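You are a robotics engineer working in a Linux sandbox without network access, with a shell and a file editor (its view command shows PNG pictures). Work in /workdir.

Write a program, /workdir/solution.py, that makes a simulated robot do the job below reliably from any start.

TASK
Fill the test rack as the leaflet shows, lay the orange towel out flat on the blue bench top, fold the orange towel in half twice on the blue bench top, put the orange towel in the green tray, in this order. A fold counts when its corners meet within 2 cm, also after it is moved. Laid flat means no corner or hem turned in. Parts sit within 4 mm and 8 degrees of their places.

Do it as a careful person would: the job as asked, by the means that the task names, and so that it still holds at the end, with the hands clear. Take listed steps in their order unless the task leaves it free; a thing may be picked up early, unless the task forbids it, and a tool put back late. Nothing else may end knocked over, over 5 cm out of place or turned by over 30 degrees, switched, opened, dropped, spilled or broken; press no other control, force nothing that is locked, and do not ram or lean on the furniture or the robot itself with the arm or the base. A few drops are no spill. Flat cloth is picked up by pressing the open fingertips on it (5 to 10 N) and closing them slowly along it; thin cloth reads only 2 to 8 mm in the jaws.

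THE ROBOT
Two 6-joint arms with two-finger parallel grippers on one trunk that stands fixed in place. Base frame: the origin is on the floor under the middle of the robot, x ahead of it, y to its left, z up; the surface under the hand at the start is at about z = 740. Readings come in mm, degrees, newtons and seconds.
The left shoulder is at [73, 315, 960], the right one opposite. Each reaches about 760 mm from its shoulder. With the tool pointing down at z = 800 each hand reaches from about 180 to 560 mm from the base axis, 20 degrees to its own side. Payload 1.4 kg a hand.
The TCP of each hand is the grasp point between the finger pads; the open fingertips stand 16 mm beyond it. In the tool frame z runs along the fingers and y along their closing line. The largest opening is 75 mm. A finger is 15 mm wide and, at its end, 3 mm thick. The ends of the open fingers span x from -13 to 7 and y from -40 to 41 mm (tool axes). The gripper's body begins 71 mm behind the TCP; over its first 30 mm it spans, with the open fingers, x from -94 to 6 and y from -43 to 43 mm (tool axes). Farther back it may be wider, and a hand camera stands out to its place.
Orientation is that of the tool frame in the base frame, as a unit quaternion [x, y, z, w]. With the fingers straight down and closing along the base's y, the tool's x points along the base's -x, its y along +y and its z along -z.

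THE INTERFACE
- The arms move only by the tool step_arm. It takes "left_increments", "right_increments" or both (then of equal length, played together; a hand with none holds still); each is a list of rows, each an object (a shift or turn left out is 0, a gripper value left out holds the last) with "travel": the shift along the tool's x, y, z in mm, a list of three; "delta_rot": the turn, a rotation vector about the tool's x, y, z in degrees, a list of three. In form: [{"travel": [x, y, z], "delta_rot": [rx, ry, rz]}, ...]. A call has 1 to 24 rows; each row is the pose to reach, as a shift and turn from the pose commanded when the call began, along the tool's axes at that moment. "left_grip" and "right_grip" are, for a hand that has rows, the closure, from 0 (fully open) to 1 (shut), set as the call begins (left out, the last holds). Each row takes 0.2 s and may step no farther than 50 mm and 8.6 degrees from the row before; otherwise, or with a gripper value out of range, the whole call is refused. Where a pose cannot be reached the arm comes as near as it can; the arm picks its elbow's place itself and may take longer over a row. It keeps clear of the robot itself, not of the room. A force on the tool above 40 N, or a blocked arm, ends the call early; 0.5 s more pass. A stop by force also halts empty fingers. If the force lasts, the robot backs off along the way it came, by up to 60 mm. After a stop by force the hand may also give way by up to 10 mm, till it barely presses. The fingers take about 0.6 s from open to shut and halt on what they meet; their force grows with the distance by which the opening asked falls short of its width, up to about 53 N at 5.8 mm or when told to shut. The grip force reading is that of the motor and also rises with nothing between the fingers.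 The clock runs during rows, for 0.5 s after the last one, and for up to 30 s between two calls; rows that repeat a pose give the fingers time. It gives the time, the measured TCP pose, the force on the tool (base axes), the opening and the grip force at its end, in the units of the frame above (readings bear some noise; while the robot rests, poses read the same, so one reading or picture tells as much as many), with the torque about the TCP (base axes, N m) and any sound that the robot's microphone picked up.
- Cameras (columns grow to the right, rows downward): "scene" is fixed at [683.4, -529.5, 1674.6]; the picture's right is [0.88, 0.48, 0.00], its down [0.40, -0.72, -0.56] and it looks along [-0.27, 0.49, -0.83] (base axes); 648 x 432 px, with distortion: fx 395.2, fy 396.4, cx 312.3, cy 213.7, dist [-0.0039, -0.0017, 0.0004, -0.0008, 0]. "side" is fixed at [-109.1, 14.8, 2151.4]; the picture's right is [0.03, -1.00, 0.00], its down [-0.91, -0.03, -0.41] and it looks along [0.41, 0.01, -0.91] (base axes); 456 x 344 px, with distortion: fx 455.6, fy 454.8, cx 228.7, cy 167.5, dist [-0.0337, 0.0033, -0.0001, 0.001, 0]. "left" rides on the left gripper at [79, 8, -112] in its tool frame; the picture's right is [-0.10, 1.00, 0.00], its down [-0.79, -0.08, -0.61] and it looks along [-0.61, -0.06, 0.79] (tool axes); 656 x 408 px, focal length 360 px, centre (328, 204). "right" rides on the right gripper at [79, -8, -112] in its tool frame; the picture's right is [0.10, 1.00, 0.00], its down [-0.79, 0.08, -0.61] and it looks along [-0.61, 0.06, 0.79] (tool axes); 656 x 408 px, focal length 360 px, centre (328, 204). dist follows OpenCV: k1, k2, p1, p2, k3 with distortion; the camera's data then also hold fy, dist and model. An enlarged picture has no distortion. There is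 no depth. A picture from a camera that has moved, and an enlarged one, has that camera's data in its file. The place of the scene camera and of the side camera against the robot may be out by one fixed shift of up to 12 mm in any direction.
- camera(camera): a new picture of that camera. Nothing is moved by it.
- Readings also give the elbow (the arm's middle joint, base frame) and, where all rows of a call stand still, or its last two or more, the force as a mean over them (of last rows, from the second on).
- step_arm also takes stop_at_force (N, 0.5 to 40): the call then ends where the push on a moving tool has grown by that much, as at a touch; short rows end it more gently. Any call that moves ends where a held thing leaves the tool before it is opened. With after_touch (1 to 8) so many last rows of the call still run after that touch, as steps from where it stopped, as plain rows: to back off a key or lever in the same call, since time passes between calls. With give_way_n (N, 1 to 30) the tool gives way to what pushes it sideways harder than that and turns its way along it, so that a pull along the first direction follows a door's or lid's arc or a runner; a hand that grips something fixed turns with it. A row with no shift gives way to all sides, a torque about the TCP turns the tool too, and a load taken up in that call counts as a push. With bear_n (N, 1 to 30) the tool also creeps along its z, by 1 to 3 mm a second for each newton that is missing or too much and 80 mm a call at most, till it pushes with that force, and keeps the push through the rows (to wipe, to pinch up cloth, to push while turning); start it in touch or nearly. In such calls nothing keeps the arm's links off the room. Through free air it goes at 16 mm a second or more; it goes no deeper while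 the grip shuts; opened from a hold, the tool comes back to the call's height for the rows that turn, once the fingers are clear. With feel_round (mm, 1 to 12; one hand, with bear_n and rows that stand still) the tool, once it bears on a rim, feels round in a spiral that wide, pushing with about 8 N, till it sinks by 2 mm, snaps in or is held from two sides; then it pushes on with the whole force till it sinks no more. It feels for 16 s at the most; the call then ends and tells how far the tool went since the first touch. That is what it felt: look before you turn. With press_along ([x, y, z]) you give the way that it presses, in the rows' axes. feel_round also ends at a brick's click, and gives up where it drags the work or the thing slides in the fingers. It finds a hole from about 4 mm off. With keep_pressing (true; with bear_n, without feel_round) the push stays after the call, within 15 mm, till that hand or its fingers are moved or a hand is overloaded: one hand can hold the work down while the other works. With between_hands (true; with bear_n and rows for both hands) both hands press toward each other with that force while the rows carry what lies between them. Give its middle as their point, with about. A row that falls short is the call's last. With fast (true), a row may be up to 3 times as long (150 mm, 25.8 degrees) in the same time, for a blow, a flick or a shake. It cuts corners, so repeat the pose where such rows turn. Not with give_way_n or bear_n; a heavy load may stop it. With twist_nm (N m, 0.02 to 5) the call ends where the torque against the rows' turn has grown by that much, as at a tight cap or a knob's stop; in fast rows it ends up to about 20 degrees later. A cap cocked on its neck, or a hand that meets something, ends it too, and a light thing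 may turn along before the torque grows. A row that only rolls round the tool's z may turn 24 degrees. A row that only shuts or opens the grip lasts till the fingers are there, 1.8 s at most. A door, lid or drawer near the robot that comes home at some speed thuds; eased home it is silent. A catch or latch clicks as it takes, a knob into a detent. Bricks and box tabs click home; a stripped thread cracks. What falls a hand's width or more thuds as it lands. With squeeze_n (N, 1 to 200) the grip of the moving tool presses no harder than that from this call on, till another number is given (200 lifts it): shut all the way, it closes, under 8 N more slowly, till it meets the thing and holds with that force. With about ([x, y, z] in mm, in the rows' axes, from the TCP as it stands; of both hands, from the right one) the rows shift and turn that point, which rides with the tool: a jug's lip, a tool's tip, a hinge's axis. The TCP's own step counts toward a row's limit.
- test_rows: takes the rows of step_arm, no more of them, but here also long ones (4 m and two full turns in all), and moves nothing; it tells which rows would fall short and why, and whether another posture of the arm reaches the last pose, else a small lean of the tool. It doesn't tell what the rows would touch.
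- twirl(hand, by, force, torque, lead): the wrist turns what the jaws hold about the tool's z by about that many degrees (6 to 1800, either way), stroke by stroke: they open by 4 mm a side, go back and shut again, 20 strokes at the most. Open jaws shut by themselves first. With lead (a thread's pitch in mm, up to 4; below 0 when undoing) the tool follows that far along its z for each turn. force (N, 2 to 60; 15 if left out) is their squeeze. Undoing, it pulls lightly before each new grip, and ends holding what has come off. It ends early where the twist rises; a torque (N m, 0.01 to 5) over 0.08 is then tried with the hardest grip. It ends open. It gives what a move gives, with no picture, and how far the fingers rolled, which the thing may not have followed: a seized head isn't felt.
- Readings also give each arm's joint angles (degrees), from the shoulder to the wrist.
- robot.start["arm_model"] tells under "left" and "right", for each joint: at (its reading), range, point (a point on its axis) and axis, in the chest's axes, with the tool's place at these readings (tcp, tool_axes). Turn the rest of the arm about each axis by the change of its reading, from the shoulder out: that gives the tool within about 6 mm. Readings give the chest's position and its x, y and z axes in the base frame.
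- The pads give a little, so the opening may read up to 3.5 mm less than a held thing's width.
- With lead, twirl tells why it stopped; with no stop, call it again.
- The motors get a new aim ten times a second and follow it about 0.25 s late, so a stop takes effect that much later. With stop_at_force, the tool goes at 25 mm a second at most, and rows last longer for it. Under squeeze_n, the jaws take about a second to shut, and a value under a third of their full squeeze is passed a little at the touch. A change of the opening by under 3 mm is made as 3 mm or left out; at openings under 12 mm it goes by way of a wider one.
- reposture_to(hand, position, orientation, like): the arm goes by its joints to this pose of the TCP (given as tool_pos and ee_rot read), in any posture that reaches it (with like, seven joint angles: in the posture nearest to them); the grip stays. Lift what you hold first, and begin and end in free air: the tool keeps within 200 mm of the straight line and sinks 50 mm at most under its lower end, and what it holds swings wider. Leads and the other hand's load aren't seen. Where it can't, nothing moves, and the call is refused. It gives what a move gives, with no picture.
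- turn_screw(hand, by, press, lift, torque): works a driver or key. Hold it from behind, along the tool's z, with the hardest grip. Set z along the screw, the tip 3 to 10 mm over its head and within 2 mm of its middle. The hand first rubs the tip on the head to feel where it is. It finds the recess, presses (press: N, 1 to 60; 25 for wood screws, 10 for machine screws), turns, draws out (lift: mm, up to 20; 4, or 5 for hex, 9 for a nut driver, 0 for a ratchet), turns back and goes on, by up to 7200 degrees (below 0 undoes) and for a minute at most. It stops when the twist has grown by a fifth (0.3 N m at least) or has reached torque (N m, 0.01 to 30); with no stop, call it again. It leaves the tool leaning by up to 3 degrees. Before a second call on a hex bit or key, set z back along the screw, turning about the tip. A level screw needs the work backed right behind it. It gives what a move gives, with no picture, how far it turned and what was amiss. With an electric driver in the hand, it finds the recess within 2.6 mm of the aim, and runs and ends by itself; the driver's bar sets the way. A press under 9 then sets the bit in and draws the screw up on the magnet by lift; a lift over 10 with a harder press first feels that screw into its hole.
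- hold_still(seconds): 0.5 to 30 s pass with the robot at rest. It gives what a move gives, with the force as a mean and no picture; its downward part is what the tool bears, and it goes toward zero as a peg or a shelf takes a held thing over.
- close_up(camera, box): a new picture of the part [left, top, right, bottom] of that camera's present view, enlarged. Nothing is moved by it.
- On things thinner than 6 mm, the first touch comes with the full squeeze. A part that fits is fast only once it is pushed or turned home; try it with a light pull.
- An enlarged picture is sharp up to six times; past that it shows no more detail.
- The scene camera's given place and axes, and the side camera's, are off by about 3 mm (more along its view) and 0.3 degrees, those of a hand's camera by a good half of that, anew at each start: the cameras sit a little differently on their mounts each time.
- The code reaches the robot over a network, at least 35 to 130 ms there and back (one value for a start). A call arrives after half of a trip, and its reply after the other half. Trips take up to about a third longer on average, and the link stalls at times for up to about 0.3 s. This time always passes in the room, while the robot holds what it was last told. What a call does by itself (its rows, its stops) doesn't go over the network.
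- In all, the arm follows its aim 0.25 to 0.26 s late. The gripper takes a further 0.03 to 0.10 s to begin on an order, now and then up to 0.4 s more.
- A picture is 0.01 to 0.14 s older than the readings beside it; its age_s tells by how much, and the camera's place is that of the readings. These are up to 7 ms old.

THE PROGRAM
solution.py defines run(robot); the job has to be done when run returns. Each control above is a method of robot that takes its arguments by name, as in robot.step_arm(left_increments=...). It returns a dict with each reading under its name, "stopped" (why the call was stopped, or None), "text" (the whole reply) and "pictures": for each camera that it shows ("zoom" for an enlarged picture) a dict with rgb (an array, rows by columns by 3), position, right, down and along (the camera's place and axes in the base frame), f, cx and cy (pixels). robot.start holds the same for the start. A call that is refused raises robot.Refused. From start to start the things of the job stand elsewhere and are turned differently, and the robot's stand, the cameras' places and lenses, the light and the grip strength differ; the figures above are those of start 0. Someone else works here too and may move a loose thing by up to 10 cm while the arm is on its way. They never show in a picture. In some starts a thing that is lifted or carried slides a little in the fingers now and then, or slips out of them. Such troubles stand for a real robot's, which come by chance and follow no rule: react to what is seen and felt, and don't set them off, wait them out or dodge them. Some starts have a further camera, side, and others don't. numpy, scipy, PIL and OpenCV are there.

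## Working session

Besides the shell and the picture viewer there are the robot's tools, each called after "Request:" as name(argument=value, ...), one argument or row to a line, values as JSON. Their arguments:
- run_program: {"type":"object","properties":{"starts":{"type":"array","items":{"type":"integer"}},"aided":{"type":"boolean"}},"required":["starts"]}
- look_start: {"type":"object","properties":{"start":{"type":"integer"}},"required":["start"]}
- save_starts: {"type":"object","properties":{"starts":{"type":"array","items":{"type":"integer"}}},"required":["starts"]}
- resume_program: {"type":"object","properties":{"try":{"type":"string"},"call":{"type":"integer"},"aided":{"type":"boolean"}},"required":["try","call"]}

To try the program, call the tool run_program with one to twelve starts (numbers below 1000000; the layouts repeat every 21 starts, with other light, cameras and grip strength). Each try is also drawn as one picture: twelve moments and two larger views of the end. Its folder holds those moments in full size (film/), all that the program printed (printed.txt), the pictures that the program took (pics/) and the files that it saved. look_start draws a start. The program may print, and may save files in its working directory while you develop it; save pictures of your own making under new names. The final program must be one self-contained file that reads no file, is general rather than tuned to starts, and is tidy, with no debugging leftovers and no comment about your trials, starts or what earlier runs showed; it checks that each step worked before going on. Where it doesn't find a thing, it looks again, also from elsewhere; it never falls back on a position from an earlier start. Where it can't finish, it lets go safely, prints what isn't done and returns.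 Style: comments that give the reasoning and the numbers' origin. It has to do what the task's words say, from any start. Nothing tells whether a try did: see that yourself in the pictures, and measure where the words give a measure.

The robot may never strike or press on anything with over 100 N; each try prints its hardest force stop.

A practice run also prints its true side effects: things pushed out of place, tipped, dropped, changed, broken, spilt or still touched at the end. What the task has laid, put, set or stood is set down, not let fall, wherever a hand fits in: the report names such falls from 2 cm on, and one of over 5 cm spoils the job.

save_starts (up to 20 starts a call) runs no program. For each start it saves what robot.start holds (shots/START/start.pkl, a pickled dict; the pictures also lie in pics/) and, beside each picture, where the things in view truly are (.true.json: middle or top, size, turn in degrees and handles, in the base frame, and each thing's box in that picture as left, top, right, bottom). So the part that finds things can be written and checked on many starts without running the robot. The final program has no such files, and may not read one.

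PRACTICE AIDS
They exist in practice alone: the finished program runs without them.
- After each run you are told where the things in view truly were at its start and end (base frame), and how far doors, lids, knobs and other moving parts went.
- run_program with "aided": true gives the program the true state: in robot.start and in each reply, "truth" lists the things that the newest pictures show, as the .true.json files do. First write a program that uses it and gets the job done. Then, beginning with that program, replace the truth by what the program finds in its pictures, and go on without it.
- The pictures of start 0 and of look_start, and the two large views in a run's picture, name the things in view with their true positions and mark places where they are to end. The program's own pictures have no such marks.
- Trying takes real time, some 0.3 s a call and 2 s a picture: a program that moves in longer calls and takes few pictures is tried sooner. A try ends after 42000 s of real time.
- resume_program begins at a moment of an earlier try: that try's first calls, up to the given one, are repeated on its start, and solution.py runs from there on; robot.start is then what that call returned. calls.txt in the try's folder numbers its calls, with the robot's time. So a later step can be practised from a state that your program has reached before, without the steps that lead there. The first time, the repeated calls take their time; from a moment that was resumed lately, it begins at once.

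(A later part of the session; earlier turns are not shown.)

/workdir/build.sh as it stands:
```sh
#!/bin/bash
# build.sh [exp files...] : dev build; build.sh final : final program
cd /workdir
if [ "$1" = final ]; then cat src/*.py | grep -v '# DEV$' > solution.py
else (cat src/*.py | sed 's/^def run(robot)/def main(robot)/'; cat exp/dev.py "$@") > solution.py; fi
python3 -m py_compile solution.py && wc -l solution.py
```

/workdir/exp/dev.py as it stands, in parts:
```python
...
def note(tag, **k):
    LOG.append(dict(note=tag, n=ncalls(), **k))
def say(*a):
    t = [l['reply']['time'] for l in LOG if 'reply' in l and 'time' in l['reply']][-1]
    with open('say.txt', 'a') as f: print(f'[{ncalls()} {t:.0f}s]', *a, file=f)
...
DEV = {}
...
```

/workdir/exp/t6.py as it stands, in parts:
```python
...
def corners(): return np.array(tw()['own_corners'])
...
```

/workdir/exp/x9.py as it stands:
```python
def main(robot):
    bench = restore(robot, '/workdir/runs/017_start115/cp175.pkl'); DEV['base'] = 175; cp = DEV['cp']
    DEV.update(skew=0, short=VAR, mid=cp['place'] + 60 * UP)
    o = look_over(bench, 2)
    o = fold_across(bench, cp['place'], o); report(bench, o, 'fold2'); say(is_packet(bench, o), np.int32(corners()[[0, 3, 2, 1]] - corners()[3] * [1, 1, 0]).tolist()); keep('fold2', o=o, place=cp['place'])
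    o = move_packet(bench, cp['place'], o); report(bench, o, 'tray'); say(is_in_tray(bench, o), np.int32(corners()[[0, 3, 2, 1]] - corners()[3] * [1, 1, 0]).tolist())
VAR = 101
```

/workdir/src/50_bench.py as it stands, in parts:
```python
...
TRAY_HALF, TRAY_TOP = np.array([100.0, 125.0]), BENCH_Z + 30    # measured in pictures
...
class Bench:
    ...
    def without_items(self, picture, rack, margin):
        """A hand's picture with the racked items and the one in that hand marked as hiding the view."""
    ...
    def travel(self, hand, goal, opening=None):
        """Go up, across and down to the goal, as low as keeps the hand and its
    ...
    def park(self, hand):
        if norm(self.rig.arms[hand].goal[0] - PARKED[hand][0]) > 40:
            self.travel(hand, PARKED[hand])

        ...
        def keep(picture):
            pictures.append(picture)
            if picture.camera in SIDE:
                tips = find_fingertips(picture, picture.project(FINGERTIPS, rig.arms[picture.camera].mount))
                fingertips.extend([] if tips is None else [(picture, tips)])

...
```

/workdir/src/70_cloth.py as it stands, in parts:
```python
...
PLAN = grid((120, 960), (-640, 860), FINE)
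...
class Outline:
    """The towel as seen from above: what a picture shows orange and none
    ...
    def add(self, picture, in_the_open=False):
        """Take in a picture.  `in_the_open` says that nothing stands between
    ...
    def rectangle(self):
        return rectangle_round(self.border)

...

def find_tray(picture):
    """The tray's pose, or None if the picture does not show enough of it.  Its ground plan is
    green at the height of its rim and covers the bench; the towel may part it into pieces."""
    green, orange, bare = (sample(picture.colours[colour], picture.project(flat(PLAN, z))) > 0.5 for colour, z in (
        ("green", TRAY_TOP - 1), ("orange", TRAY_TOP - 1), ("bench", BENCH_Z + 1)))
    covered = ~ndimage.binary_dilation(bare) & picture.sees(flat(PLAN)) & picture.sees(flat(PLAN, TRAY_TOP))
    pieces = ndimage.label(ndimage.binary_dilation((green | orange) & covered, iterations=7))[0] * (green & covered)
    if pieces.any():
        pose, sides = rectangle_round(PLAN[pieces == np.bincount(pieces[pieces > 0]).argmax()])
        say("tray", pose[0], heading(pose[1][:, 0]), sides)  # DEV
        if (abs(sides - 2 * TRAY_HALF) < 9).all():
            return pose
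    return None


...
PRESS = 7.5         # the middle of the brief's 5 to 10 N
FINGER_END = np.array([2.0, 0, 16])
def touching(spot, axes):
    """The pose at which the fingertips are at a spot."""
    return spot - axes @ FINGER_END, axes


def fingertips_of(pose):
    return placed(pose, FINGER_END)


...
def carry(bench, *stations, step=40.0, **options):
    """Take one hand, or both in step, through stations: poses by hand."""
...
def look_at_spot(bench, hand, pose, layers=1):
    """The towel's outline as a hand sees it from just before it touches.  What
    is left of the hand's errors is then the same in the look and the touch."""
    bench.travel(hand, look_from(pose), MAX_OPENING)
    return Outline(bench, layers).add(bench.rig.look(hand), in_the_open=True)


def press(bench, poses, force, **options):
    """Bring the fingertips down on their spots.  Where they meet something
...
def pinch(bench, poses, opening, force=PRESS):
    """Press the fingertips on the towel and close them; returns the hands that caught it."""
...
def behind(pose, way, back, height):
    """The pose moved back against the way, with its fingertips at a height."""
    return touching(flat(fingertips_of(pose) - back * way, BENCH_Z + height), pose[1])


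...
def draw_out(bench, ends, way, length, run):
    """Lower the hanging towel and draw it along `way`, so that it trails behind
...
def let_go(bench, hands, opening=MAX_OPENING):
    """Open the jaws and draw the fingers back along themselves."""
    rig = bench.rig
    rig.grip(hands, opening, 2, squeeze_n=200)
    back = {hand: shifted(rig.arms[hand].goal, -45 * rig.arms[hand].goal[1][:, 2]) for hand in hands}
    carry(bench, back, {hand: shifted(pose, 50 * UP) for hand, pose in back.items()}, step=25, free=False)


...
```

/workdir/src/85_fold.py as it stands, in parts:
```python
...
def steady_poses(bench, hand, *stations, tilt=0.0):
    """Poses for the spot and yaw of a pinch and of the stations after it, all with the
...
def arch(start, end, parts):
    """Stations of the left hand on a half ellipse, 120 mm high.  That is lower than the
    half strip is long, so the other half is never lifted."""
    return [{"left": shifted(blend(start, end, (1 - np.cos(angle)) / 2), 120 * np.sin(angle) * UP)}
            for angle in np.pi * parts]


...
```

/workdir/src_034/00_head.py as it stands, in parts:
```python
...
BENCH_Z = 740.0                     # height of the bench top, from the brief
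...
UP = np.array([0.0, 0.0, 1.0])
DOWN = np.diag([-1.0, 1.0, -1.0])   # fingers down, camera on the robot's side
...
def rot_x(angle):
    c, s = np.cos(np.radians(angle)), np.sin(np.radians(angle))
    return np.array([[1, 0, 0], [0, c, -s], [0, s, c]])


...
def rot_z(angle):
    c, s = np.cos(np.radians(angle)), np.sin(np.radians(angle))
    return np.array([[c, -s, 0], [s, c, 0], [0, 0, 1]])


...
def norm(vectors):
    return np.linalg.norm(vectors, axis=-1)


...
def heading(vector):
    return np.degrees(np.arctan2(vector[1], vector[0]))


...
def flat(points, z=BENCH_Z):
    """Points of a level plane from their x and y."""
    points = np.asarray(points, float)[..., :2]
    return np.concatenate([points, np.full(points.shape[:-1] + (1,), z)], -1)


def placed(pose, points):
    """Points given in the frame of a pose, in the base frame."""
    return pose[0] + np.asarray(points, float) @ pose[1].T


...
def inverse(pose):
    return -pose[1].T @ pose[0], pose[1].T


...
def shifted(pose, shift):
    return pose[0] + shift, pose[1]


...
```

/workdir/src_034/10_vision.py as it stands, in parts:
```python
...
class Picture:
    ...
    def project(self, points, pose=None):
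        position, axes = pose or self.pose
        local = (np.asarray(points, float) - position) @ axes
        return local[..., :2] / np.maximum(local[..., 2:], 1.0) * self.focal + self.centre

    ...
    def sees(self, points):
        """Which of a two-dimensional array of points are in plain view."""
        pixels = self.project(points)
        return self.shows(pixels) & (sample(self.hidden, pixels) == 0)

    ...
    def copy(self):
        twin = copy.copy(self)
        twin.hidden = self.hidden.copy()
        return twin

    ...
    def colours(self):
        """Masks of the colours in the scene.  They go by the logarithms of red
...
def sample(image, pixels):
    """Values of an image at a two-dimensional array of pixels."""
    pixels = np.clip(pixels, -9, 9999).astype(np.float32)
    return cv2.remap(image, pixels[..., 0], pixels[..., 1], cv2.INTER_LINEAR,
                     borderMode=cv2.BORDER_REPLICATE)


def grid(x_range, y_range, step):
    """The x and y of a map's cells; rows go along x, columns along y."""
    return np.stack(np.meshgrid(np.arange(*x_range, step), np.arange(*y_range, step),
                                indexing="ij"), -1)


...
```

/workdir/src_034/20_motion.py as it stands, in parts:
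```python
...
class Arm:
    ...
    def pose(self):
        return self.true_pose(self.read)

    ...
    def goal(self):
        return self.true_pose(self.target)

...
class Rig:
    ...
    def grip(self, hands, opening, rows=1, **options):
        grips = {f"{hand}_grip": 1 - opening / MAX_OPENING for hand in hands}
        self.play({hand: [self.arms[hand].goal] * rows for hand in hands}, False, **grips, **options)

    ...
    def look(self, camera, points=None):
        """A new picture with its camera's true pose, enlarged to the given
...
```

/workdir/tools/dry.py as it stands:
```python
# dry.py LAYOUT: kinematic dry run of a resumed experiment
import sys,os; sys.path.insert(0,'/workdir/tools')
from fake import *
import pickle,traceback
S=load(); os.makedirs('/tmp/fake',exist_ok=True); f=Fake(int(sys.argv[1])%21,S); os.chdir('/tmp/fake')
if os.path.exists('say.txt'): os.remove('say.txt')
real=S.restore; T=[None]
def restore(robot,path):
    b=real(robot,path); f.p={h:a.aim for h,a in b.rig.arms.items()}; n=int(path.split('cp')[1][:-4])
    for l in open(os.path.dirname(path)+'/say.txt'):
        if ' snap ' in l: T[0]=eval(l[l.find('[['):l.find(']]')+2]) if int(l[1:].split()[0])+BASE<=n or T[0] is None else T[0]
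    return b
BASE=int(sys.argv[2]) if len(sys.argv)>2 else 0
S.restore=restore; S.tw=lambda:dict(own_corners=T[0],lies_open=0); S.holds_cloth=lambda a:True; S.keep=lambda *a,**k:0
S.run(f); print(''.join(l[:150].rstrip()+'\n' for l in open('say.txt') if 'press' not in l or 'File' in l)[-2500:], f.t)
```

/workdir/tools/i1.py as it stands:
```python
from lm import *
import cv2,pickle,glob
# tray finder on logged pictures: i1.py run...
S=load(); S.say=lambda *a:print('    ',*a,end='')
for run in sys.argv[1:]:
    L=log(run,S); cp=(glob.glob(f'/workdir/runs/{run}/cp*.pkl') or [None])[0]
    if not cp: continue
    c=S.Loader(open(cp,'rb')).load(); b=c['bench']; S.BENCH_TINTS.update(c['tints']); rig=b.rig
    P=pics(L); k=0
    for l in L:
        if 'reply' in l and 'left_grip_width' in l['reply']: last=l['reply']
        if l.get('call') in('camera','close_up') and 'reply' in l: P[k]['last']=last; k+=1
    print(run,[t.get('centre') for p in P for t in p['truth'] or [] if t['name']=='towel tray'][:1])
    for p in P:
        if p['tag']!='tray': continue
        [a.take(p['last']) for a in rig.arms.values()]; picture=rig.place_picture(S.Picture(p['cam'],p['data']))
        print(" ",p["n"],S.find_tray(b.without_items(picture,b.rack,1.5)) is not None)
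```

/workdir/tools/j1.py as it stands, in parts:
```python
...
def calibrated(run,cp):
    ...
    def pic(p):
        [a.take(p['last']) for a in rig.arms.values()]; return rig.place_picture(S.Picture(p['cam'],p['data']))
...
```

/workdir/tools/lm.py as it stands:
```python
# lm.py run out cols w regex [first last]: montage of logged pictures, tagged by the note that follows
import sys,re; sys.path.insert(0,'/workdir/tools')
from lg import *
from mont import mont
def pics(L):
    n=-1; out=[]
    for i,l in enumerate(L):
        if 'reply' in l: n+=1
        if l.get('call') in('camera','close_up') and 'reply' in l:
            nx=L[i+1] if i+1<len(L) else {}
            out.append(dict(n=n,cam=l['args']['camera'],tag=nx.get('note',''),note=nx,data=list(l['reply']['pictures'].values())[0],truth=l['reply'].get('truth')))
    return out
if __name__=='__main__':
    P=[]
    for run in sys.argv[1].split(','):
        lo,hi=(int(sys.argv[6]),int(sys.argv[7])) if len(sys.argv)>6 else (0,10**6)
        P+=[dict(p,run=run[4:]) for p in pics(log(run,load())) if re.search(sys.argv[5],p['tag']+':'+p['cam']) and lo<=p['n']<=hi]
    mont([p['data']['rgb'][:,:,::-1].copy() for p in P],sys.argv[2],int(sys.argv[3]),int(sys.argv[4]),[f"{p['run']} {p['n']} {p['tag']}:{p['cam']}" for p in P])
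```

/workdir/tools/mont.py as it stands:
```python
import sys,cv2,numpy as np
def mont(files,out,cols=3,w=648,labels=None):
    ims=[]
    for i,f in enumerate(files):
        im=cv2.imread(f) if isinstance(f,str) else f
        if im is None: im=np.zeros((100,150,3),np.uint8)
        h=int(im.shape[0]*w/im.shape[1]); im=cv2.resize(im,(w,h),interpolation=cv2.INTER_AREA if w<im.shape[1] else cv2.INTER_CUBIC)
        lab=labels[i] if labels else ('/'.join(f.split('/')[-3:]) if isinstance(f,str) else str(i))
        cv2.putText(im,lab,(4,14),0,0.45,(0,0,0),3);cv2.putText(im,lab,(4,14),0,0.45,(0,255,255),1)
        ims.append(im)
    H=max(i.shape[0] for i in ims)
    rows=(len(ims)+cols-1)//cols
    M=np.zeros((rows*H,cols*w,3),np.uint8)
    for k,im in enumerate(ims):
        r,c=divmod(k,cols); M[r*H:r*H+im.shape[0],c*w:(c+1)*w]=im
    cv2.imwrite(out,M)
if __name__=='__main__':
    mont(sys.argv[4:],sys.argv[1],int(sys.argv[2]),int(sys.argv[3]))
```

```bash
cd /workdir/tools; cat > j3.py <<'EOF'
from j1 import *
run='034_start127'; S,b,P,pic=calibrated(run,glob.glob(f'/workdir/runs/{run}/cp*.pkl')[0]); ims=[];lab=[]
for p in P:
    if p['n'] in (273,275,277,284):
        q=b.without_items(pic(p),b.rack,1.5); im=q.rgb[:,:,::-1].copy()
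        im[cv2.Canny(q.hidden,50,100)>0]=(0,255,255); im[cv2.Canny(np.uint8(q.colours['green']*255),50,100)>0]=(255,0,255)
        ims.append(im); lab.append(str(p['n'])); print(q.pose[0])
mont(ims,'/workdir/v/p.png',2,560,lab)
EOF
python3 j3.py
```

```text
[ 263.7 -259.4 1050.4]
[ 375.3 -317.8 1145.9]
[ 278.3 -315.2 1072.5]
[ 188.6 -475.7 1108.8]
```

View /workdir/v/p.png

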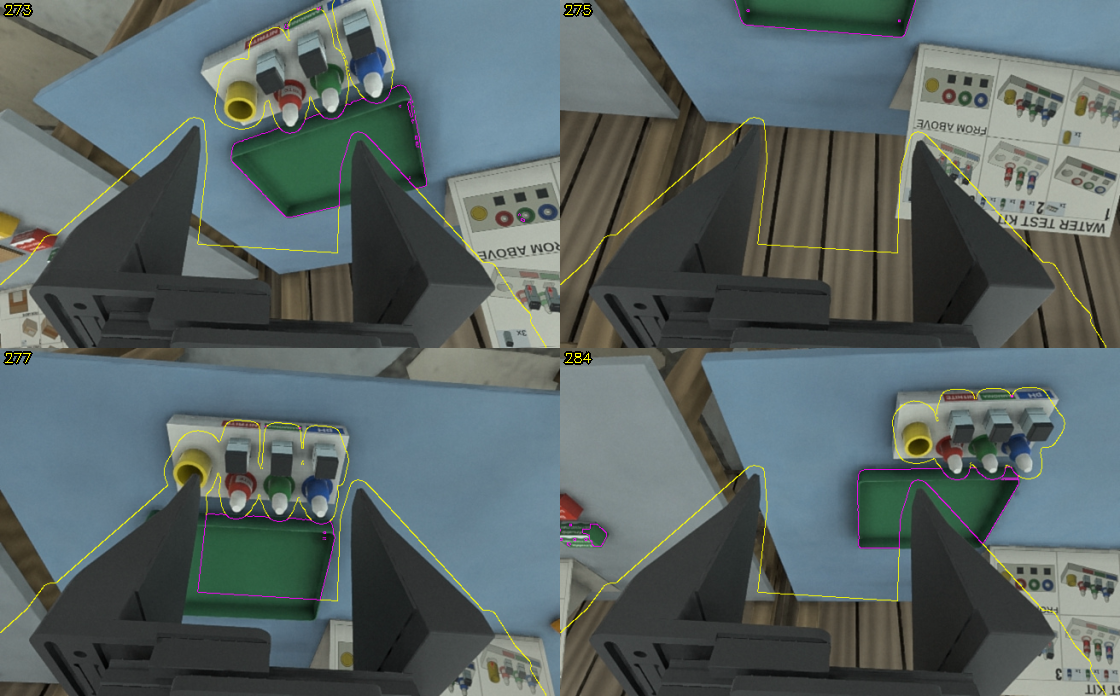

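```bash
cd /workdir; python3 - <<'EOF'
def sub(f,a,b):
    s=open(f).read(); assert s.count(a)==1,(f,a,s.count(a)); open(f,'w').write(s.replace(a,b))
f='src/70_cloth.py'
s=open(f).read(); a=s.index('def find_tray'); b=s.index('    if pieces.any():')
s=s[:a]+'''def find_tray(picture):
    """The tray's pose, or None if the picture does not show enough of it.  Its ground plan is green
    at the height of its rim and at that of its floor; the towel may part it into pieces."""
    def plan(z, *colours):
        points = flat(PLAN, z)
        return picture.sees(points) & (sample(sum(picture.colours[c] for c in colours), picture.project(points)) > 0.5)

    covered = plan(TRAY_TOP - 1, "green", "orange") & plan(BENCH_Z + 1, "green", "orange")
    pieces = ndimage.label(ndimage.binary_dilation(covered, iterations=7))[0] * (covered & plan(TRAY_TOP - 1, "green"))
'''+s[b:]
open(f,'w').write(s)
EOF
./build.sh exp/t6.py exp/x9.py; cd tools; sed -i "s/if p\['tag'\]!='tray': continue/if p['tag']!='tray' or (run[-3:]=='127' and p['n']>292): continue/" i1.py; python3 i1.py 034_start{126,127,128,129,130,131,132,133,134,135,136,137} | sed 's/ 740\. *\]/]/; s/\([0-9]\.[0-9]\)[0-9]* /\1 /; s/  */ /g' | cut -c1-70 | awk '{printf "%s |", $0} /start/{print ""}' | cut -c1-700
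```

```text
2580 solution.py
034_start126 [[530.0, -350.0, 755.0]] |
 tray [ 529. -348. ] 0.0 [195. 249.] 239 True | tray [ 533. -348. ] 0.0 [195. 249.] 420 True | tray [ 532. -349. ] 0.0 [201. 251.] 434 True | tray [ 533. -349. ] 0.0 [195. 247.] 445 True |034_start127 [[630.0, -350.0, 755.0]] |
 tray [ 630. -350. ] 0.0 [193. 249.] 273 True | tray [ 718.4 -345.7 ] 5.52754020690918 [ 38.4 248.7] 275 False | tray [ 601. -320. ] 0.0 [135. 189.] 277 False | tray [ 629. -320. ] 0.0 [191. 193.] 279 False | tray [ 724.3 -258.1 ] 17.102729797363278 [20.9 74.4] 281 False | tray [ 629.7 -348.7 ] 0.9548412561416625 [192.2 246.8] 284 True | tray [ 716.9 -352.7 ] -6.340187072753906 [ 48. 249.9] 286 False | tray [ 596.2 -319.1 ] -1.7899093627929685 [132.4 187.3] 288 False | tray [ 628. -319. ] -90.0 [191. 193.] 290 False | tray [ 723.7 -259.3 ] 17.102725982666016 [20.3 76.3] 292 False |034_start128 [[480.0, -200.0, 755.0]] |
 tray [ 476. -201. ] 0.0 [193. 247.] 300 True | tray [ 477. -238. ] -90.0 [169. 191.] 457 False | tray [ 476. -201. ] 0.0 [193. 247.] 459 True | tray [ 477. -203. ] 0.0 [195. 247.] 473 True |034_start129 [[480.0, -300.0, 755.0]] |
 tray [ 478. -299. ] 0.0 [193. 247.] 267 True | tray [ 477.3 -342. ] -89.19307053089142 [159.6 193.5] 437 False | tray [ 476. -301. ] 0.0 [193. 247.] 439 True | tray [ 478. -299. ] 0.0 [197. 247.] 453 True |034_start130 [[580.0, -300.0, 755.0]] |
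 tray [ 580. -299. ] 0.0 [193. 247.] 256 True | tray [ 580. -300. ] 0.0 [193. 249.] 397 True | tray [ 583.1 -299. ] 0.5906571745872499 [193. 248.9] 411 True | tray [ 580. -301. ] 0.0 [193. 247.] 426 True |034_start131 [[530.0, -350.0, 755.0]] |
 tray [ 528. -351. ] 0.0 [193. 247.] 279 True |034_start132 [[580.0, -350.0, 755.0]] |
 tray [ 582. -348. ] 0.0 [193. 249.] 265 True | tray [ 580. -350. ] 0.0 [193. 245.] 476 True | tray [ 580. -350. ] 0.0 [193. 241.] 490 False |034_start133 [[580.0, -300.0, 755.0]] |
 tray [ 583. -301. ] 0.0 [195. 247.] 262 True |034_start134 [[580.0, -300.0, 755.0]] |
 tray [ 582. -301. ] 0.0 [193. 247.] 261 True |034_start135 [[580.0, -300.0, 755.0]] |
 tray [ 582. -298. ] 0.0 [193. 249.] 245 True |034_start136 [[480.0, -300.0, 755.0]] |
 tray [ 478. -297. ] 0.0 [193. 247.] 293 True | tray [ 477.3 -343.8 ] -89.29268062114716 [155.3 193.3] 438 False | tray [ 477. -300. ] 0.0 [191. 245.] 440 False | tray [ 480. -299. ] 0.0 [197. 247.] 454 True | tray [ 491.7 -402.9 ] -56.48199081420899 [114.8 194. ] 473 False | tray [ 477. -301. ] 0.0 [191. 243.] 475 False |034_start137 [[530.0, -350.0, 755.0]] |
 tray [ 528. -351. ] 0.0 [193. 247.] 305 True |
```

```bash
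cd /workdir; python3 - <<'EOF'
def sub(f,a,b):
    s=open(f).read(); assert s.count(a)==1,(f,a,s.count(a)); open(f,'w').write(s.replace(a,b))
sub('src/70_cloth.py','''        if (abs(sides - 2 * TRAY_HALF) < 9).all():''','''        if (abs(sides + 5 - 2 * TRAY_HALF) < 10).all():     # its rounded edges take 5 mm''')
EOF
./build.sh exp/t6.py exp/x9.py
```

```text
2580 solution.py
```

Request:
resume_program(
  try="017_start115",
  call=175,
  aided=true,
)

```text
start 115: the program ran to its end; ended at 466 s after 55 calls; force stops 0; side effects: kit acidity on the floor; kit vial on the floor; kit ammonia on the floor; kit nitrite on the floor; kit vial on the floor; kit cup on the floor; picture: runs/037_start115/film.png
truly, at the start (base frame, mm): acidity test bottle middle [225.0, 126.0, 776.0], turned -117.0 degrees; sample vial middle [259.0, 460.0, 770.0], turned 159.0 degrees; ammonia test bottle middle [340.0, 409.0, 776.0], turned -32.0 degrees; sample vial middle [253.0, 317.0, 770.0], turned 8.0 degrees; nitrite test bottle middle [441.0, 515.0, 776.0], turned 59.0 degrees; sample vial middle [461.0, 207.0, 770.0], turned 161.0 degrees; sample cup middle [351.0, 296.0, 765.0], turned 107.0 degrees; orange towel middle [511.0, 342.0, 761.0], its own corners [[515.0, 373.0, 743.0], [585.0, 258.0, 743.0], [536.0, 230.0, 759.0], [428.0, 428.0, 743.0]], 29% lying open; blue bench top top [565.0, 40.0, 740.0], turned -90.0 degrees; green tray top [480.0, -300.0, 744.0], turned -90.0 degrees; test rack middle [295.0, -280.0, 754.0], turned -90.0 degrees; towel tray middle [480.0, -300.0, 755.0], turned -90.0 degrees
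truly, at the end (base frame, mm): sample vial middle [256.0, 318.0, 750.0], turned 23.0 degrees; orange towel middle [460.0, -306.0, 757.0], its own corners [[386.0, -207.0, 747.0], [390.0, -249.0, 784.0], [386.0, -230.0, 780.0], [383.0, -232.0, 775.0]], 26% lying open; blue bench top top [565.0, 40.0, 740.0], turned -90.0 degrees; green tray top [480.0, -300.0, 744.0], turned -90.0 degrees; test rack middle [295.0, -280.0, 754.0], turned -90.0 degrees; towel tray middle [480.0, -300.0, 755.0], turned -90.0 degrees
```

```bash
cd /workdir; cut -c1-260 runs/037_start115/say.txt; cd tools; python3 lm.py 037_start115 /workdir/v/p.png 4 440 'snap|end|top'
```

```text
[10 380s] turning [ 295.5 -100.5] [ 294.4 -103.2] true [[320, 292, 743], [309, -104, 743], [296, -103, 747], [312, 292, 748]]
[11 383s]   press [('left', 14.7, 20, array([-0.3,  0.3,  6.7]))]
[12 385s]   press [('left', 19.4, 20, array([-2.3,  0.7,  8. ]))]
[13 388s]   closed [('left', 8.3, 42.6)]
[17 396s] lying [311.  290.5] [305.5 278.5] true [[314, 279, 743], [327, 50, 860], [324, 37, 884], [306, 278, 748]]
[19 400s] half 200 miss -3 true [[314, 279, 743], [320, 159, 765], [314, 147, 786], [306, 278, 748]]
[19 400s] tip [ 1.5  2.  -0.5] 7.7
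[22 403s] snap hook [[314, 279, 743], [317, 160, 767], [306, 164, 777], [306, 278, 748]] 0.26 w [75.1, 56.3] wall 318
[31 421s] snap fold2 [[314, 279, 743], [308, 259, 761], [306, 281, 754], [306, 278, 748]] 0.26 w [74.7, 56.3] wall 397
[31 421s] RECT fold2 [366.2 175.6] -3 [146.6 217.2] area 0.271 open 0.26 stack [[5, 4, 3], [-2, 3, 8], [-2, 6, 14], [0, -15, 21]] cyc [20 22  3  8] max 22
[31 421s] True [[8, 1, 743], [0, 0, 748], [0, 3, 754], [2, -19, 761]]
[31 421s] CHECKPOINT fold2
[33 426s] tray [ 478.2 -338.1  740. ] -89.18154448270798 [171.5 191.6]
[35 429s] tray [ 478. -303.  740.] 0.0 [193. 247.]
[37 433s] nose [342.3  89.7 750.3] [342.9 103.7 750.3]
[38 436s]   press [('right', 19.4, 17, array([ 0.2, -1.6, 11.6]))]
[39 439s]   closed [('right', 13.3, 40.8)]
[43 448s] snap hang [[382, -116, 786], [386, -43, 859], [370, -48, 836], [369, -79, 818]] 0.11 w [74.7, 13.0] wall 630
[45 453s] snap laid [[386, -206, 747], [390, -248, 784], [386, -228, 780], [383, -230, 775]] 0.24 w [74.7, 13.0] wall 693
[49 460s] tray [ 479. -301.  740.] 0.0 [195. 247.]
[55 466s] snap tray [[386, -207, 747], [390, -249, 784], [386, -230, 780], [383, -232, 775]] 0.26 w [74.7, 74.9] wall 775
[55 466s] RECT tray [ 461.9 -305.9] 10 [153.4 228.8] area 0.275 open 0.26 stack [[0, 22, 7], [-3, -2, 35], [0, 0, 40], [3, -19, 44]] cyc [42 19  3 25] max 42
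[55 466s] False [[3, 25, 747], [0, 0, 775], [3, 2, 780], [7, -17, 784]]
```

View /workdir/v/p.png

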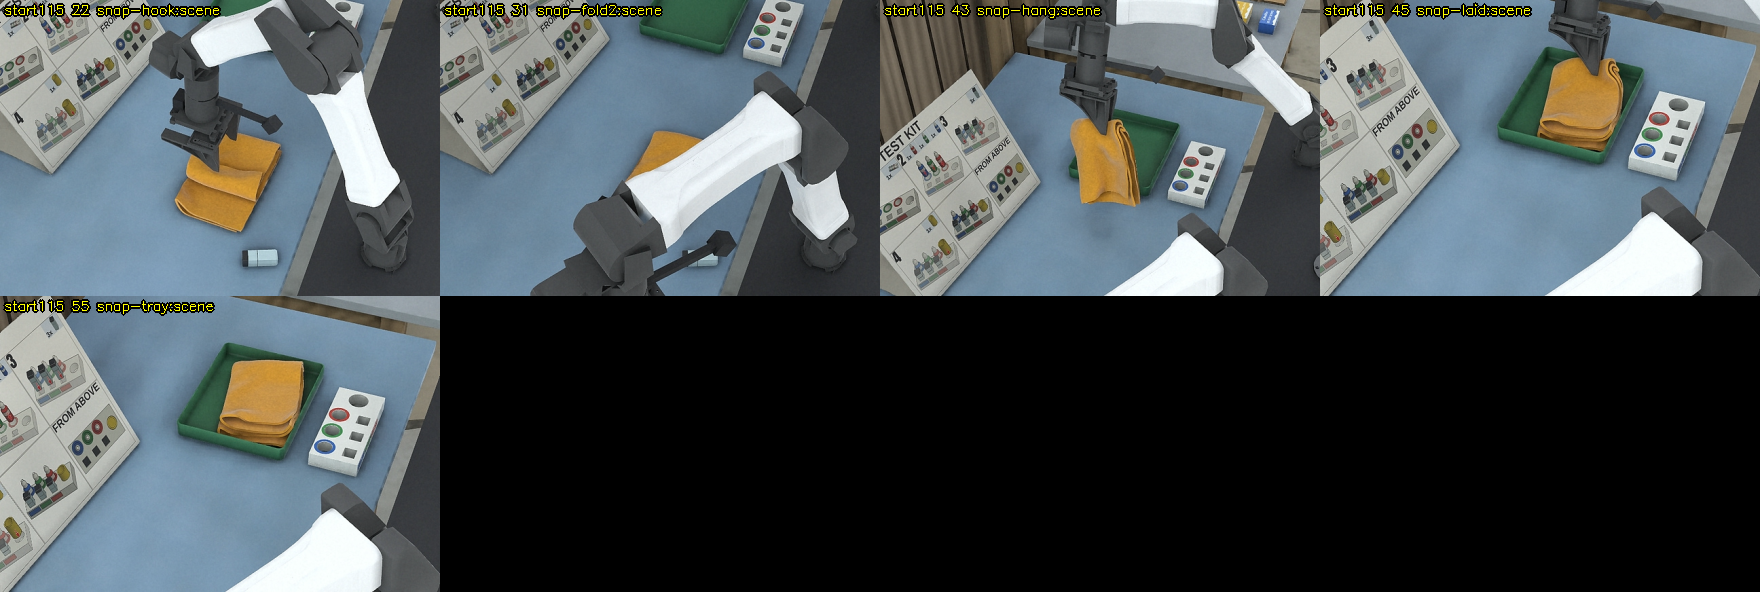

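```bash
cd /workdir
cat > exp/x10.py <<'EOF'
ORDER = [0, 3, 2, 1]
def m(tag, ref=None, box=((-40, 200), (-260, 30), (0, 40)), cam='side'):
    rig = DEV['rig']; ref = DEV['ref'] if ref is None else ref
    rig.look(cam, ref + np.array([(x, y, z) for x in box[0] for y in box[1] for z in box[2]])); note('snap-' + tag)
    c = corners()[ORDER]; say(tag, np.int32(c - [*ref[:2], 740]).tolist(), 'rel', np.int32(c - c[1])[:, :2].tolist(), [a.width for a in rig.arms.values()], 'wall', int(time.time() - DEV['t0']))
def nose(bench, lying, hand='left', row=70):
    p = bench.rig.look(hand); note('own'); G = lying + flat(grid((row - 20, row + 21), (-260, -150), 0.5), 5)
    o = sample(p.colours['orange'], p.project(G)) > 0.5
    return round(float(np.median(260 - 0.5 * o.argmax(1))), 1)
def fold2(bench, short=101, pulls=()):
    rig, h, c = bench.rig, 'left', corners()[ORDER]; lying = flat(c[1], 750); across, along = X, Y; DEV['ref'] = lying
    to_end = lambda short, z=44: 70 * across - short * along + (z - 10) * UP
    start, end = steady_poses(bench, h, (flat([c[2, 0], c[2:, 1].mean()], 750) + 70 * across + 34 * along, 0), (lying - 20 * along + to_end(short), 0))
    bench.travel(h, shifted(start, 60 * UP), 75); pinch(bench, {h: start}, 56, 9)
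    carry(bench, *arch(start, end, np.linspace(0.05, 0.6, 11)), step=30, free=False); m('top')
    c = corners()[ORDER]; DEV['ref'] = lying = flat([c[1, 0], c[:2, 1].mean()], 750)
    end = touching(lying + to_end(short), end[1])
    carry(bench, *arch(start, end, np.linspace(0.6, 1, 9)), step=30, free=False); first = nose(bench, lying); say('nose', first)
    for s, z in pulls:
        carry(bench, {h: touching(lying + to_end(s, z), end[1])}, step=15, free=False); now = nose(bench, lying)
        say('pull', s, z, 'nose', now, fingertips_of(rig.arms[h].pose) - flat(lying), np.int32(corners()[ORDER] - flat(lying)).tolist())
        if first - now > STOP: break
    m('pulled'); rig.grip([h], 75, 2, squeeze_n=200)
    carry(bench, {h: behind(rig.arms[h].goal, along, 0, 80)}, free=False); m('up')
    carry(bench, {h: behind(end, along, 48, 80)}, free=False, left_grip=1)
    carry(bench, *({h: behind(end, along, back, height)} for back, height in ((45, 27), (-35, 29), (-65, 60), (-65, 140))), step=15, free=False)
    say('nose', nose(bench, lying)); bench.park(h); m('brushed')
def transfer(bench, inset=38, stages=((60, 20), (48, 26), (38, 34), (29, 46)), off=10, high=21, last=16, low=28):
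    rig, h = bench.rig, 'right'; tray = np.array([480, -300, 740.]), np.eye(3); bench.tray = tray, TRAY_HALF, 10
    o = Outline(bench, 4).add(rig.look('side'), True); box = o.rectangle()[0]; yaw = heading(box[1][:, 0])
    def spot_in(view):
        local = placed(inverse(box), flat(view.border)); return placed(box, [-off, local[abs(local[:, 0] + off) < 12, 1].min(initial=0) + inset, high])
    def pose(pin, opening, tilt, yaw=yaw):
        axes = rot_z(yaw) @ rot_x(tilt); return touching(pin - opening / 2 * axes[:, 1], axes @ DOWN)
    pin = spot_in(look_at_spot(bench, h, pose(spot_in(o), *stages[0]), 2)); say('pin', pin - DEV['ref'], spot_in(o) - DEV['ref'], yaw)
    first = pose(pin, *stages[0]); press(bench, {h: first}, PRESS, right_grip=1 - stages[0][0] / 75); arm = rig.arms[h]
    sunk = arm.goal[0] - first[0]
    def tips(): return [np.int32(placed(arm.pose, FINGER_END + [0, s * arm.width / 2, 0]) - flat(DEV['ref'])).tolist() for s in (-1, 1)]
    say('tips', tips(), arm.force)
    for opening, tilt in stages[1:]:
        carry(bench, {h: shifted(pose(pin, opening, tilt), sunk)}, free=False, right_grip=1 - opening / 75); say('tips', tips(), arm.force)
    m('scooped')
    start = pose(pin, last, tilt)
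    carry(bench, {h: shifted(start, sunk / 2)}, free=False, right_grip=1, squeeze_n=45); rig.grip([h], 0, 3); say('tips', tips(), arm.force); m('shut')
    rig.look(h); note('own')
    end = touching(placed(tray, [-off, -100 + inset - 8, low]), rot_x(tilt) @ DOWN); way = rot_z(-off / 2) @ -Y
    carry(bench, *({h: behind(start, -box[1][:, 1], back, height)} for back, height in ((0, 35), (60, 130), (110, 230))), {h: behind(end, way, 250, 225)}, step=25, free=False)
    DEV['ref'] = tray[0] + [-75, 100, 0]; DEV['mid'] = tray[0] + [0, 100, 60]
    draw_out(bench, {h: end}, way, 195, 250); m('laid')
    let_go(bench, [h], 45); bench.park(h); m('tray')
def main(robot):
    bench = restore(robot, '/workdir/runs/017_start115/cp175.pkl'); DEV['base'] = 175
    fold2(bench, 101, ((85, 40), (72, 36), (62, 35), (54, 35), (47, 35), (40, 35), (33, 35), (26, 35))); keep('fold2', ref=DEV['ref'])
    transfer(bench)
STOP = 4
EOF
./build.sh exp/t6.py exp/x10.py; cd tools; python3 dry.py 115 2>&1 | tail -22
```

```text
2628 solution.py
[23 34s] pull 40 35 nose 260.0 [ 71.4 -38.8  38.1] [[8, 0, 3], [0, 0, 8], [-16, -395, 7], [-3, -396, 3]]
[25 36s] pull 33 35 nose 260.0 [ 71.4 -31.8  38. ] [[8, 0, 3], [0, 0, 8], [-16, -395, 7], [-3, -396, 3]]
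[27 37s] pull 26 35 nose 260.0 [ 71.3 -24.7  38. ] [[8, 0, 3], [0, 0, 8], [-16, -395, 7], [-3, -396, 3]]
[28 37s] pulled [[8, 0, 3], [0, 0, 8], [-16, -395, 7], [-3, -396, 3]] rel [[8, 0], [0, 0], [-16, -395], [-3, -396]] [0.0, 75.0] wall 0
[31 40s] up [[8, 0, 3], [0, 0, 8], [-16, -395, 7], [-3, -396, 3]] rel [[8, 0], [0, 0], [-16, -395], [-3, -396]] [75.0, 75.0] wall 0
[34 48s] nose 260.0
[36 51s] brushed [[8, 0, 3], [0, 0, 8], [-16, -395, 7], [-3, -396, 3]] rel [[8, 0], [0, 0], [-16, -395], [-3, -396]] [0, 75.0] wall 0
[40 58s] pin [197.3 113.4  11. ] [210.4  19.6  11. ] 7.943471908569334
[40 58s] ^^^^^^^^^^^^^^^^^^^^^^^^^^^^^^^^^
  File "/workdir/solution.py", line 1831, in press
    carry(bench, {hand: shifted(pose, 20 * UP) for hand, pose in poses.items()},
    ~~~~~^^^^^^^^^^^^^^^^^^^^^^^^^^^^^^^^^^^^^^^^^^^^^^^^^^^^^^^^^^^^^^^^^^^^^^^
          {hand: shifted(pose, -depths[hand] * UP) for hand, pose in poses.items()}, step=15, free=False, **options)
          ^^^^^^^^^^^^^^^^^^^^^^^^^^^^^^^^^^^^^^^^^^^^^^^^^^^^^^^^^^^^^^^^^^^^^^^^^^^^^^^^^^^^^^^^^^^^^^^^^^^^^^^^^^
  File "/workdir/solution.py", line 1793, in carry
    path += [leaning(bench, hand, blend(last[hand], station[hand], (k + 1) / count)) for k in range(count)]
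             ~~~~~~~^^^^^^^^^^^^^^^^^^^^^^^^^^^^^^^^^^^^^^^^^^^^^^^^^^^^^^^^^^^^^^^^
  File "/workdir/solution.py", line 1783, in leaning
    raise Trouble(f"the {hand} hand can't reach {spot.round()}")
sol.Trouble: the right hand can't reach [496. 337. 778.]

 58.20000000000001
```

```bash
cd /workdir; python3 - <<'EOF'
s=open('exp/x10.py').read()
s=s.replace("o = Outline(bench, 4).add(rig.look('side'), True); box = o.rectangle()[0]; yaw = heading(box[1][:, 0])","yaw = -2; box = flat(DEV['ref'] + [66, -100, 0]), rot_z(yaw); guess = placed(box, [-off, inset - 100, high])")
s=s.replace("pose(spot_in(o), *stages[0]), 2)); say('pin', pin - DEV['ref'], spot_in(o) - DEV['ref'], yaw)","pose(guess, *stages[0]), 2)); say('pin', pin - DEV['ref'], guess - DEV['ref'])\n    if norm(pin - guess) > 25: pin = guess")
open('exp/x10.py','w').write(s)
EOF
./build.sh exp/t6.py exp/x10.py; cd tools; python3 dry.py 115 2>&1 | tail -14 | cut -c1-120
```

```text
2629 solution.py
[36 51s] brushed [[8, 0, 3], [0, 0, 8], [-16, -395, 7], [-3, -396, 3]] rel [[8, 0], [0, 0], [-16, -395], [-3, -396]] [0,
[39 58s] pin [ 57.3 -61.7  11. ] [  53.8 -161.6   11. ]
[42 65s] tips [[54, -212, -72], [56, -156, -52]] [0 0 0]
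[43 66s] tips [[57, -202, -61], [59, -159, -40]] [0 0 0]
[44 68s] tips [[58, -191, -61], [59, -159, -40]] [0 0 0]
[45 70s] tips [[50, -186, -78], [51, -166, -57]] [0 0 0]
[46 70s] scooped [[8, 0, 3], [0, 0, 8], [-16, -395, 7], [-3, -396, 3]] rel [[8, 0], [0, 0], [-16, -395], [-3, -396]] [0,
[48 73s] tips [[53, -165, -12], [53, -165, -12]] [0 0 0]
[49 73s] shut [[8, 0, 3], [0, 0, 8], [-16, -395, 7], [-3, -396, 3]] rel [[8, 0], [0, 0], [-16, -395], [-3, -396]] [0, 0.
[53 81s] snap hang [[320, 292, 743], [309, -104, 743], [296, -103, 747], [312, 292, 748]] 0 w [0, 0.0] wall 0
[55 85s] snap laid [[320, 292, 743], [309, -104, 743], [296, -103, 747], [312, 292, 748]] 0 w [0, 0.0] wall 0
[56 85s] laid [[-85, 492, 3], [-93, 492, 8], [-109, 97, 7], [-96, 96, 3]] rel [[8, 0], [0, 0], [-16, -395], [-3, -396]] 
[60 93s] tray [[-85, 492, 3], [-93, 492, 8], [-109, 97, 7], [-96, 96, 3]] rel [[8, 0], [0, 0], [-16, -395], [-3, -396]] 
 93.00000000000001
```

Request:
resume_program(
  try="017_start115",
  call=175,
  aided=true,
)

```text
start 115: the program ran to its end; ended at 438 s after 44 calls; force stops 0; side effects: kit acidity on the floor; kit vial on the floor; kit ammonia on the floor; kit nitrite on the floor; kit vial on the floor; kit cup on the floor; picture: runs/038_start115/film.png
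truly, at the start (base frame, mm): acidity test bottle middle [225.0, 126.0, 776.0], turned -117.0 degrees; sample vial middle [259.0, 460.0, 770.0], turned 159.0 degrees; ammonia test bottle middle [340.0, 409.0, 776.0], turned -32.0 degrees; sample vial middle [253.0, 317.0, 770.0], turned 8.0 degrees; nitrite test bottle middle [441.0, 515.0, 776.0], turned 59.0 degrees; sample vial middle [461.0, 207.0, 770.0], turned 161.0 degrees; sample cup middle [351.0, 296.0, 765.0], turned 107.0 degrees; orange towel middle [511.0, 342.0, 761.0], its own corners [[515.0, 373.0, 743.0], [585.0, 258.0, 743.0], [536.0, 230.0, 759.0], [428.0, 428.0, 743.0]], 29% lying open; blue bench top top [565.0, 40.0, 740.0], turned -90.0 degrees; green tray top [480.0, -300.0, 744.0], turned -90.0 degrees; test rack middle [295.0, -280.0, 754.0], turned -90.0 degrees; towel tray middle [480.0, -300.0, 755.0], turned -90.0 degrees
truly, at the end (base frame, mm): sample vial middle [256.0, 318.0, 750.0], turned 23.0 degrees; orange towel middle [474.0, -293.0, 755.0], its own corners [[411.0, -196.0, 747.0], [415.0, -215.0, 766.0], [418.0, -189.0, 759.0], [409.0, -192.0, 752.0]], 27% lying open; blue bench top top [565.0, 40.0, 740.0], turned -90.0 degrees; green tray top [479.0, -301.0, 744.0], turned -90.0 degrees; test rack middle [295.0, -280.0, 754.0], turned -90.0 degrees; towel tray middle [479.0, -301.0, 755.0], turned -90.0 degrees
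```

```bash
cd /workdir; cut -c1-230 runs/038_start115/say.txt; cd tools; python3 lm.py 038_start115 /workdir/v/p.png 4 440 'snap'
```

```text
[3 370s]   press [('left', 15.0, 20, array([-1.4,  1.1,  7.8]))]
[4 373s]   closed [('left', 7.4, 43.2)]
[7 379s] top [[0, -15, 3], [-8, -16, 8], [19, -243, 153], [18, -227, 122]] rel [[8, 1], [0, 0], [27, -227], [26, -211]] [7.2, 56.3] wall 189
[9 382s] nose 202.5
[11 384s] pull 85 40 nose 202.5 [ 69.  -84.8  37.8] [[8, 0, 3], [0, 0, 8], [22, -121, 48], [24, -113, 25]]
[13 386s] pull 72 36 nose 196.5 [ 68.6 -73.2  33.9] [[6, 1, 3], [-2, 0, 8], [21, -109, 46], [24, -103, 26]]
[14 386s] pulled [[6, 1, 3], [-2, 0, 8], [21, -109, 46], [24, -103, 26]] rel [[8, 1], [0, 0], [23, -110], [26, -104]] [7.2, 56.3] wall 272
[17 389s] up [[6, 1, 3], [-2, 0, 8], [9, -100, 57], [19, -98, 26]] rel [[8, 1], [0, 0], [11, -101], [21, -99]] [75.1, 56.3] wall 302
[20 396s] nose 194.0
[22 399s] brushed [[6, 1, 3], [-2, 0, 8], [4, 8, 15], [10, -9, 21]] rel [[8, 1], [0, 0], [6, 8], [12, -10]] [0.0, 56.3] wall 345
[22 399s] CHECKPOINT fold2
[25 407s] pin [  54.2 -150.8   11. ] [  53.8 -161.6   11. ]
[26 410s]   press [('right', 18.9, 17, array([-4.2, -6.8, 12.1]))]
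[26 410s] tips [[49, -207, 2], [51, -151, 22]] [-4.2 -6.8 12.1]
[27 412s] tips [[51, -202, 3], [53, -158, 23]] [ 3.8 -0.1  9. ]
[28 414s] tips [[57, -190, 4], [59, -158, 25]] [ 4.2 -3.4 10. ]
[29 415s] tips [[64, -172, 3], [65, -153, 25]] [ 0.6 -6.2 11.9]
[30 415s] scooped [[5, 0, 3], [-3, 0, 8], [3, 6, 15], [8, -13, 21]] rel [[8, 1], [0, 0], [6, 7], [11, -13]] [0.0, 29.0] wall 424
[32 418s] tips [[61, -150, 17], [61, -145, 23]] [-0.3 -0.9 -1.2]
[33 418s] shut [[7, 10, 3], [-1, 9, 8], [5, 16, 15], [10, -3, 22]] rel [[8, 1], [0, 0], [6, 7], [11, -13]] [0.0, 7.7] wall 468
[37 426s] snap hang [[433, -125, 777], [427, -85, 824], [425, -84, 790], [422, -111, 783]] 0.1 w [0.0, 7.6] wall 586
[39 430s] snap laid [[411, -196, 747], [415, -216, 766], [418, -189, 759], [409, -193, 752]] 0.25 w [0.0, 7.6] wall 657
[40 430s] laid [[6, 4, 7], [4, 7, 12], [13, 11, 19], [10, -16, 26]] rel [[2, -3], [0, 0], [9, 4], [6, -23]] [0.0, 7.6] wall 659
[44 438s] tray [[6, 4, 7], [4, 8, 12], [13, 11, 19], [10, -15, 26]] rel [[2, -4], [0, 0], [9, 3], [6, -23]] [0.0, 44.6] wall 703
```

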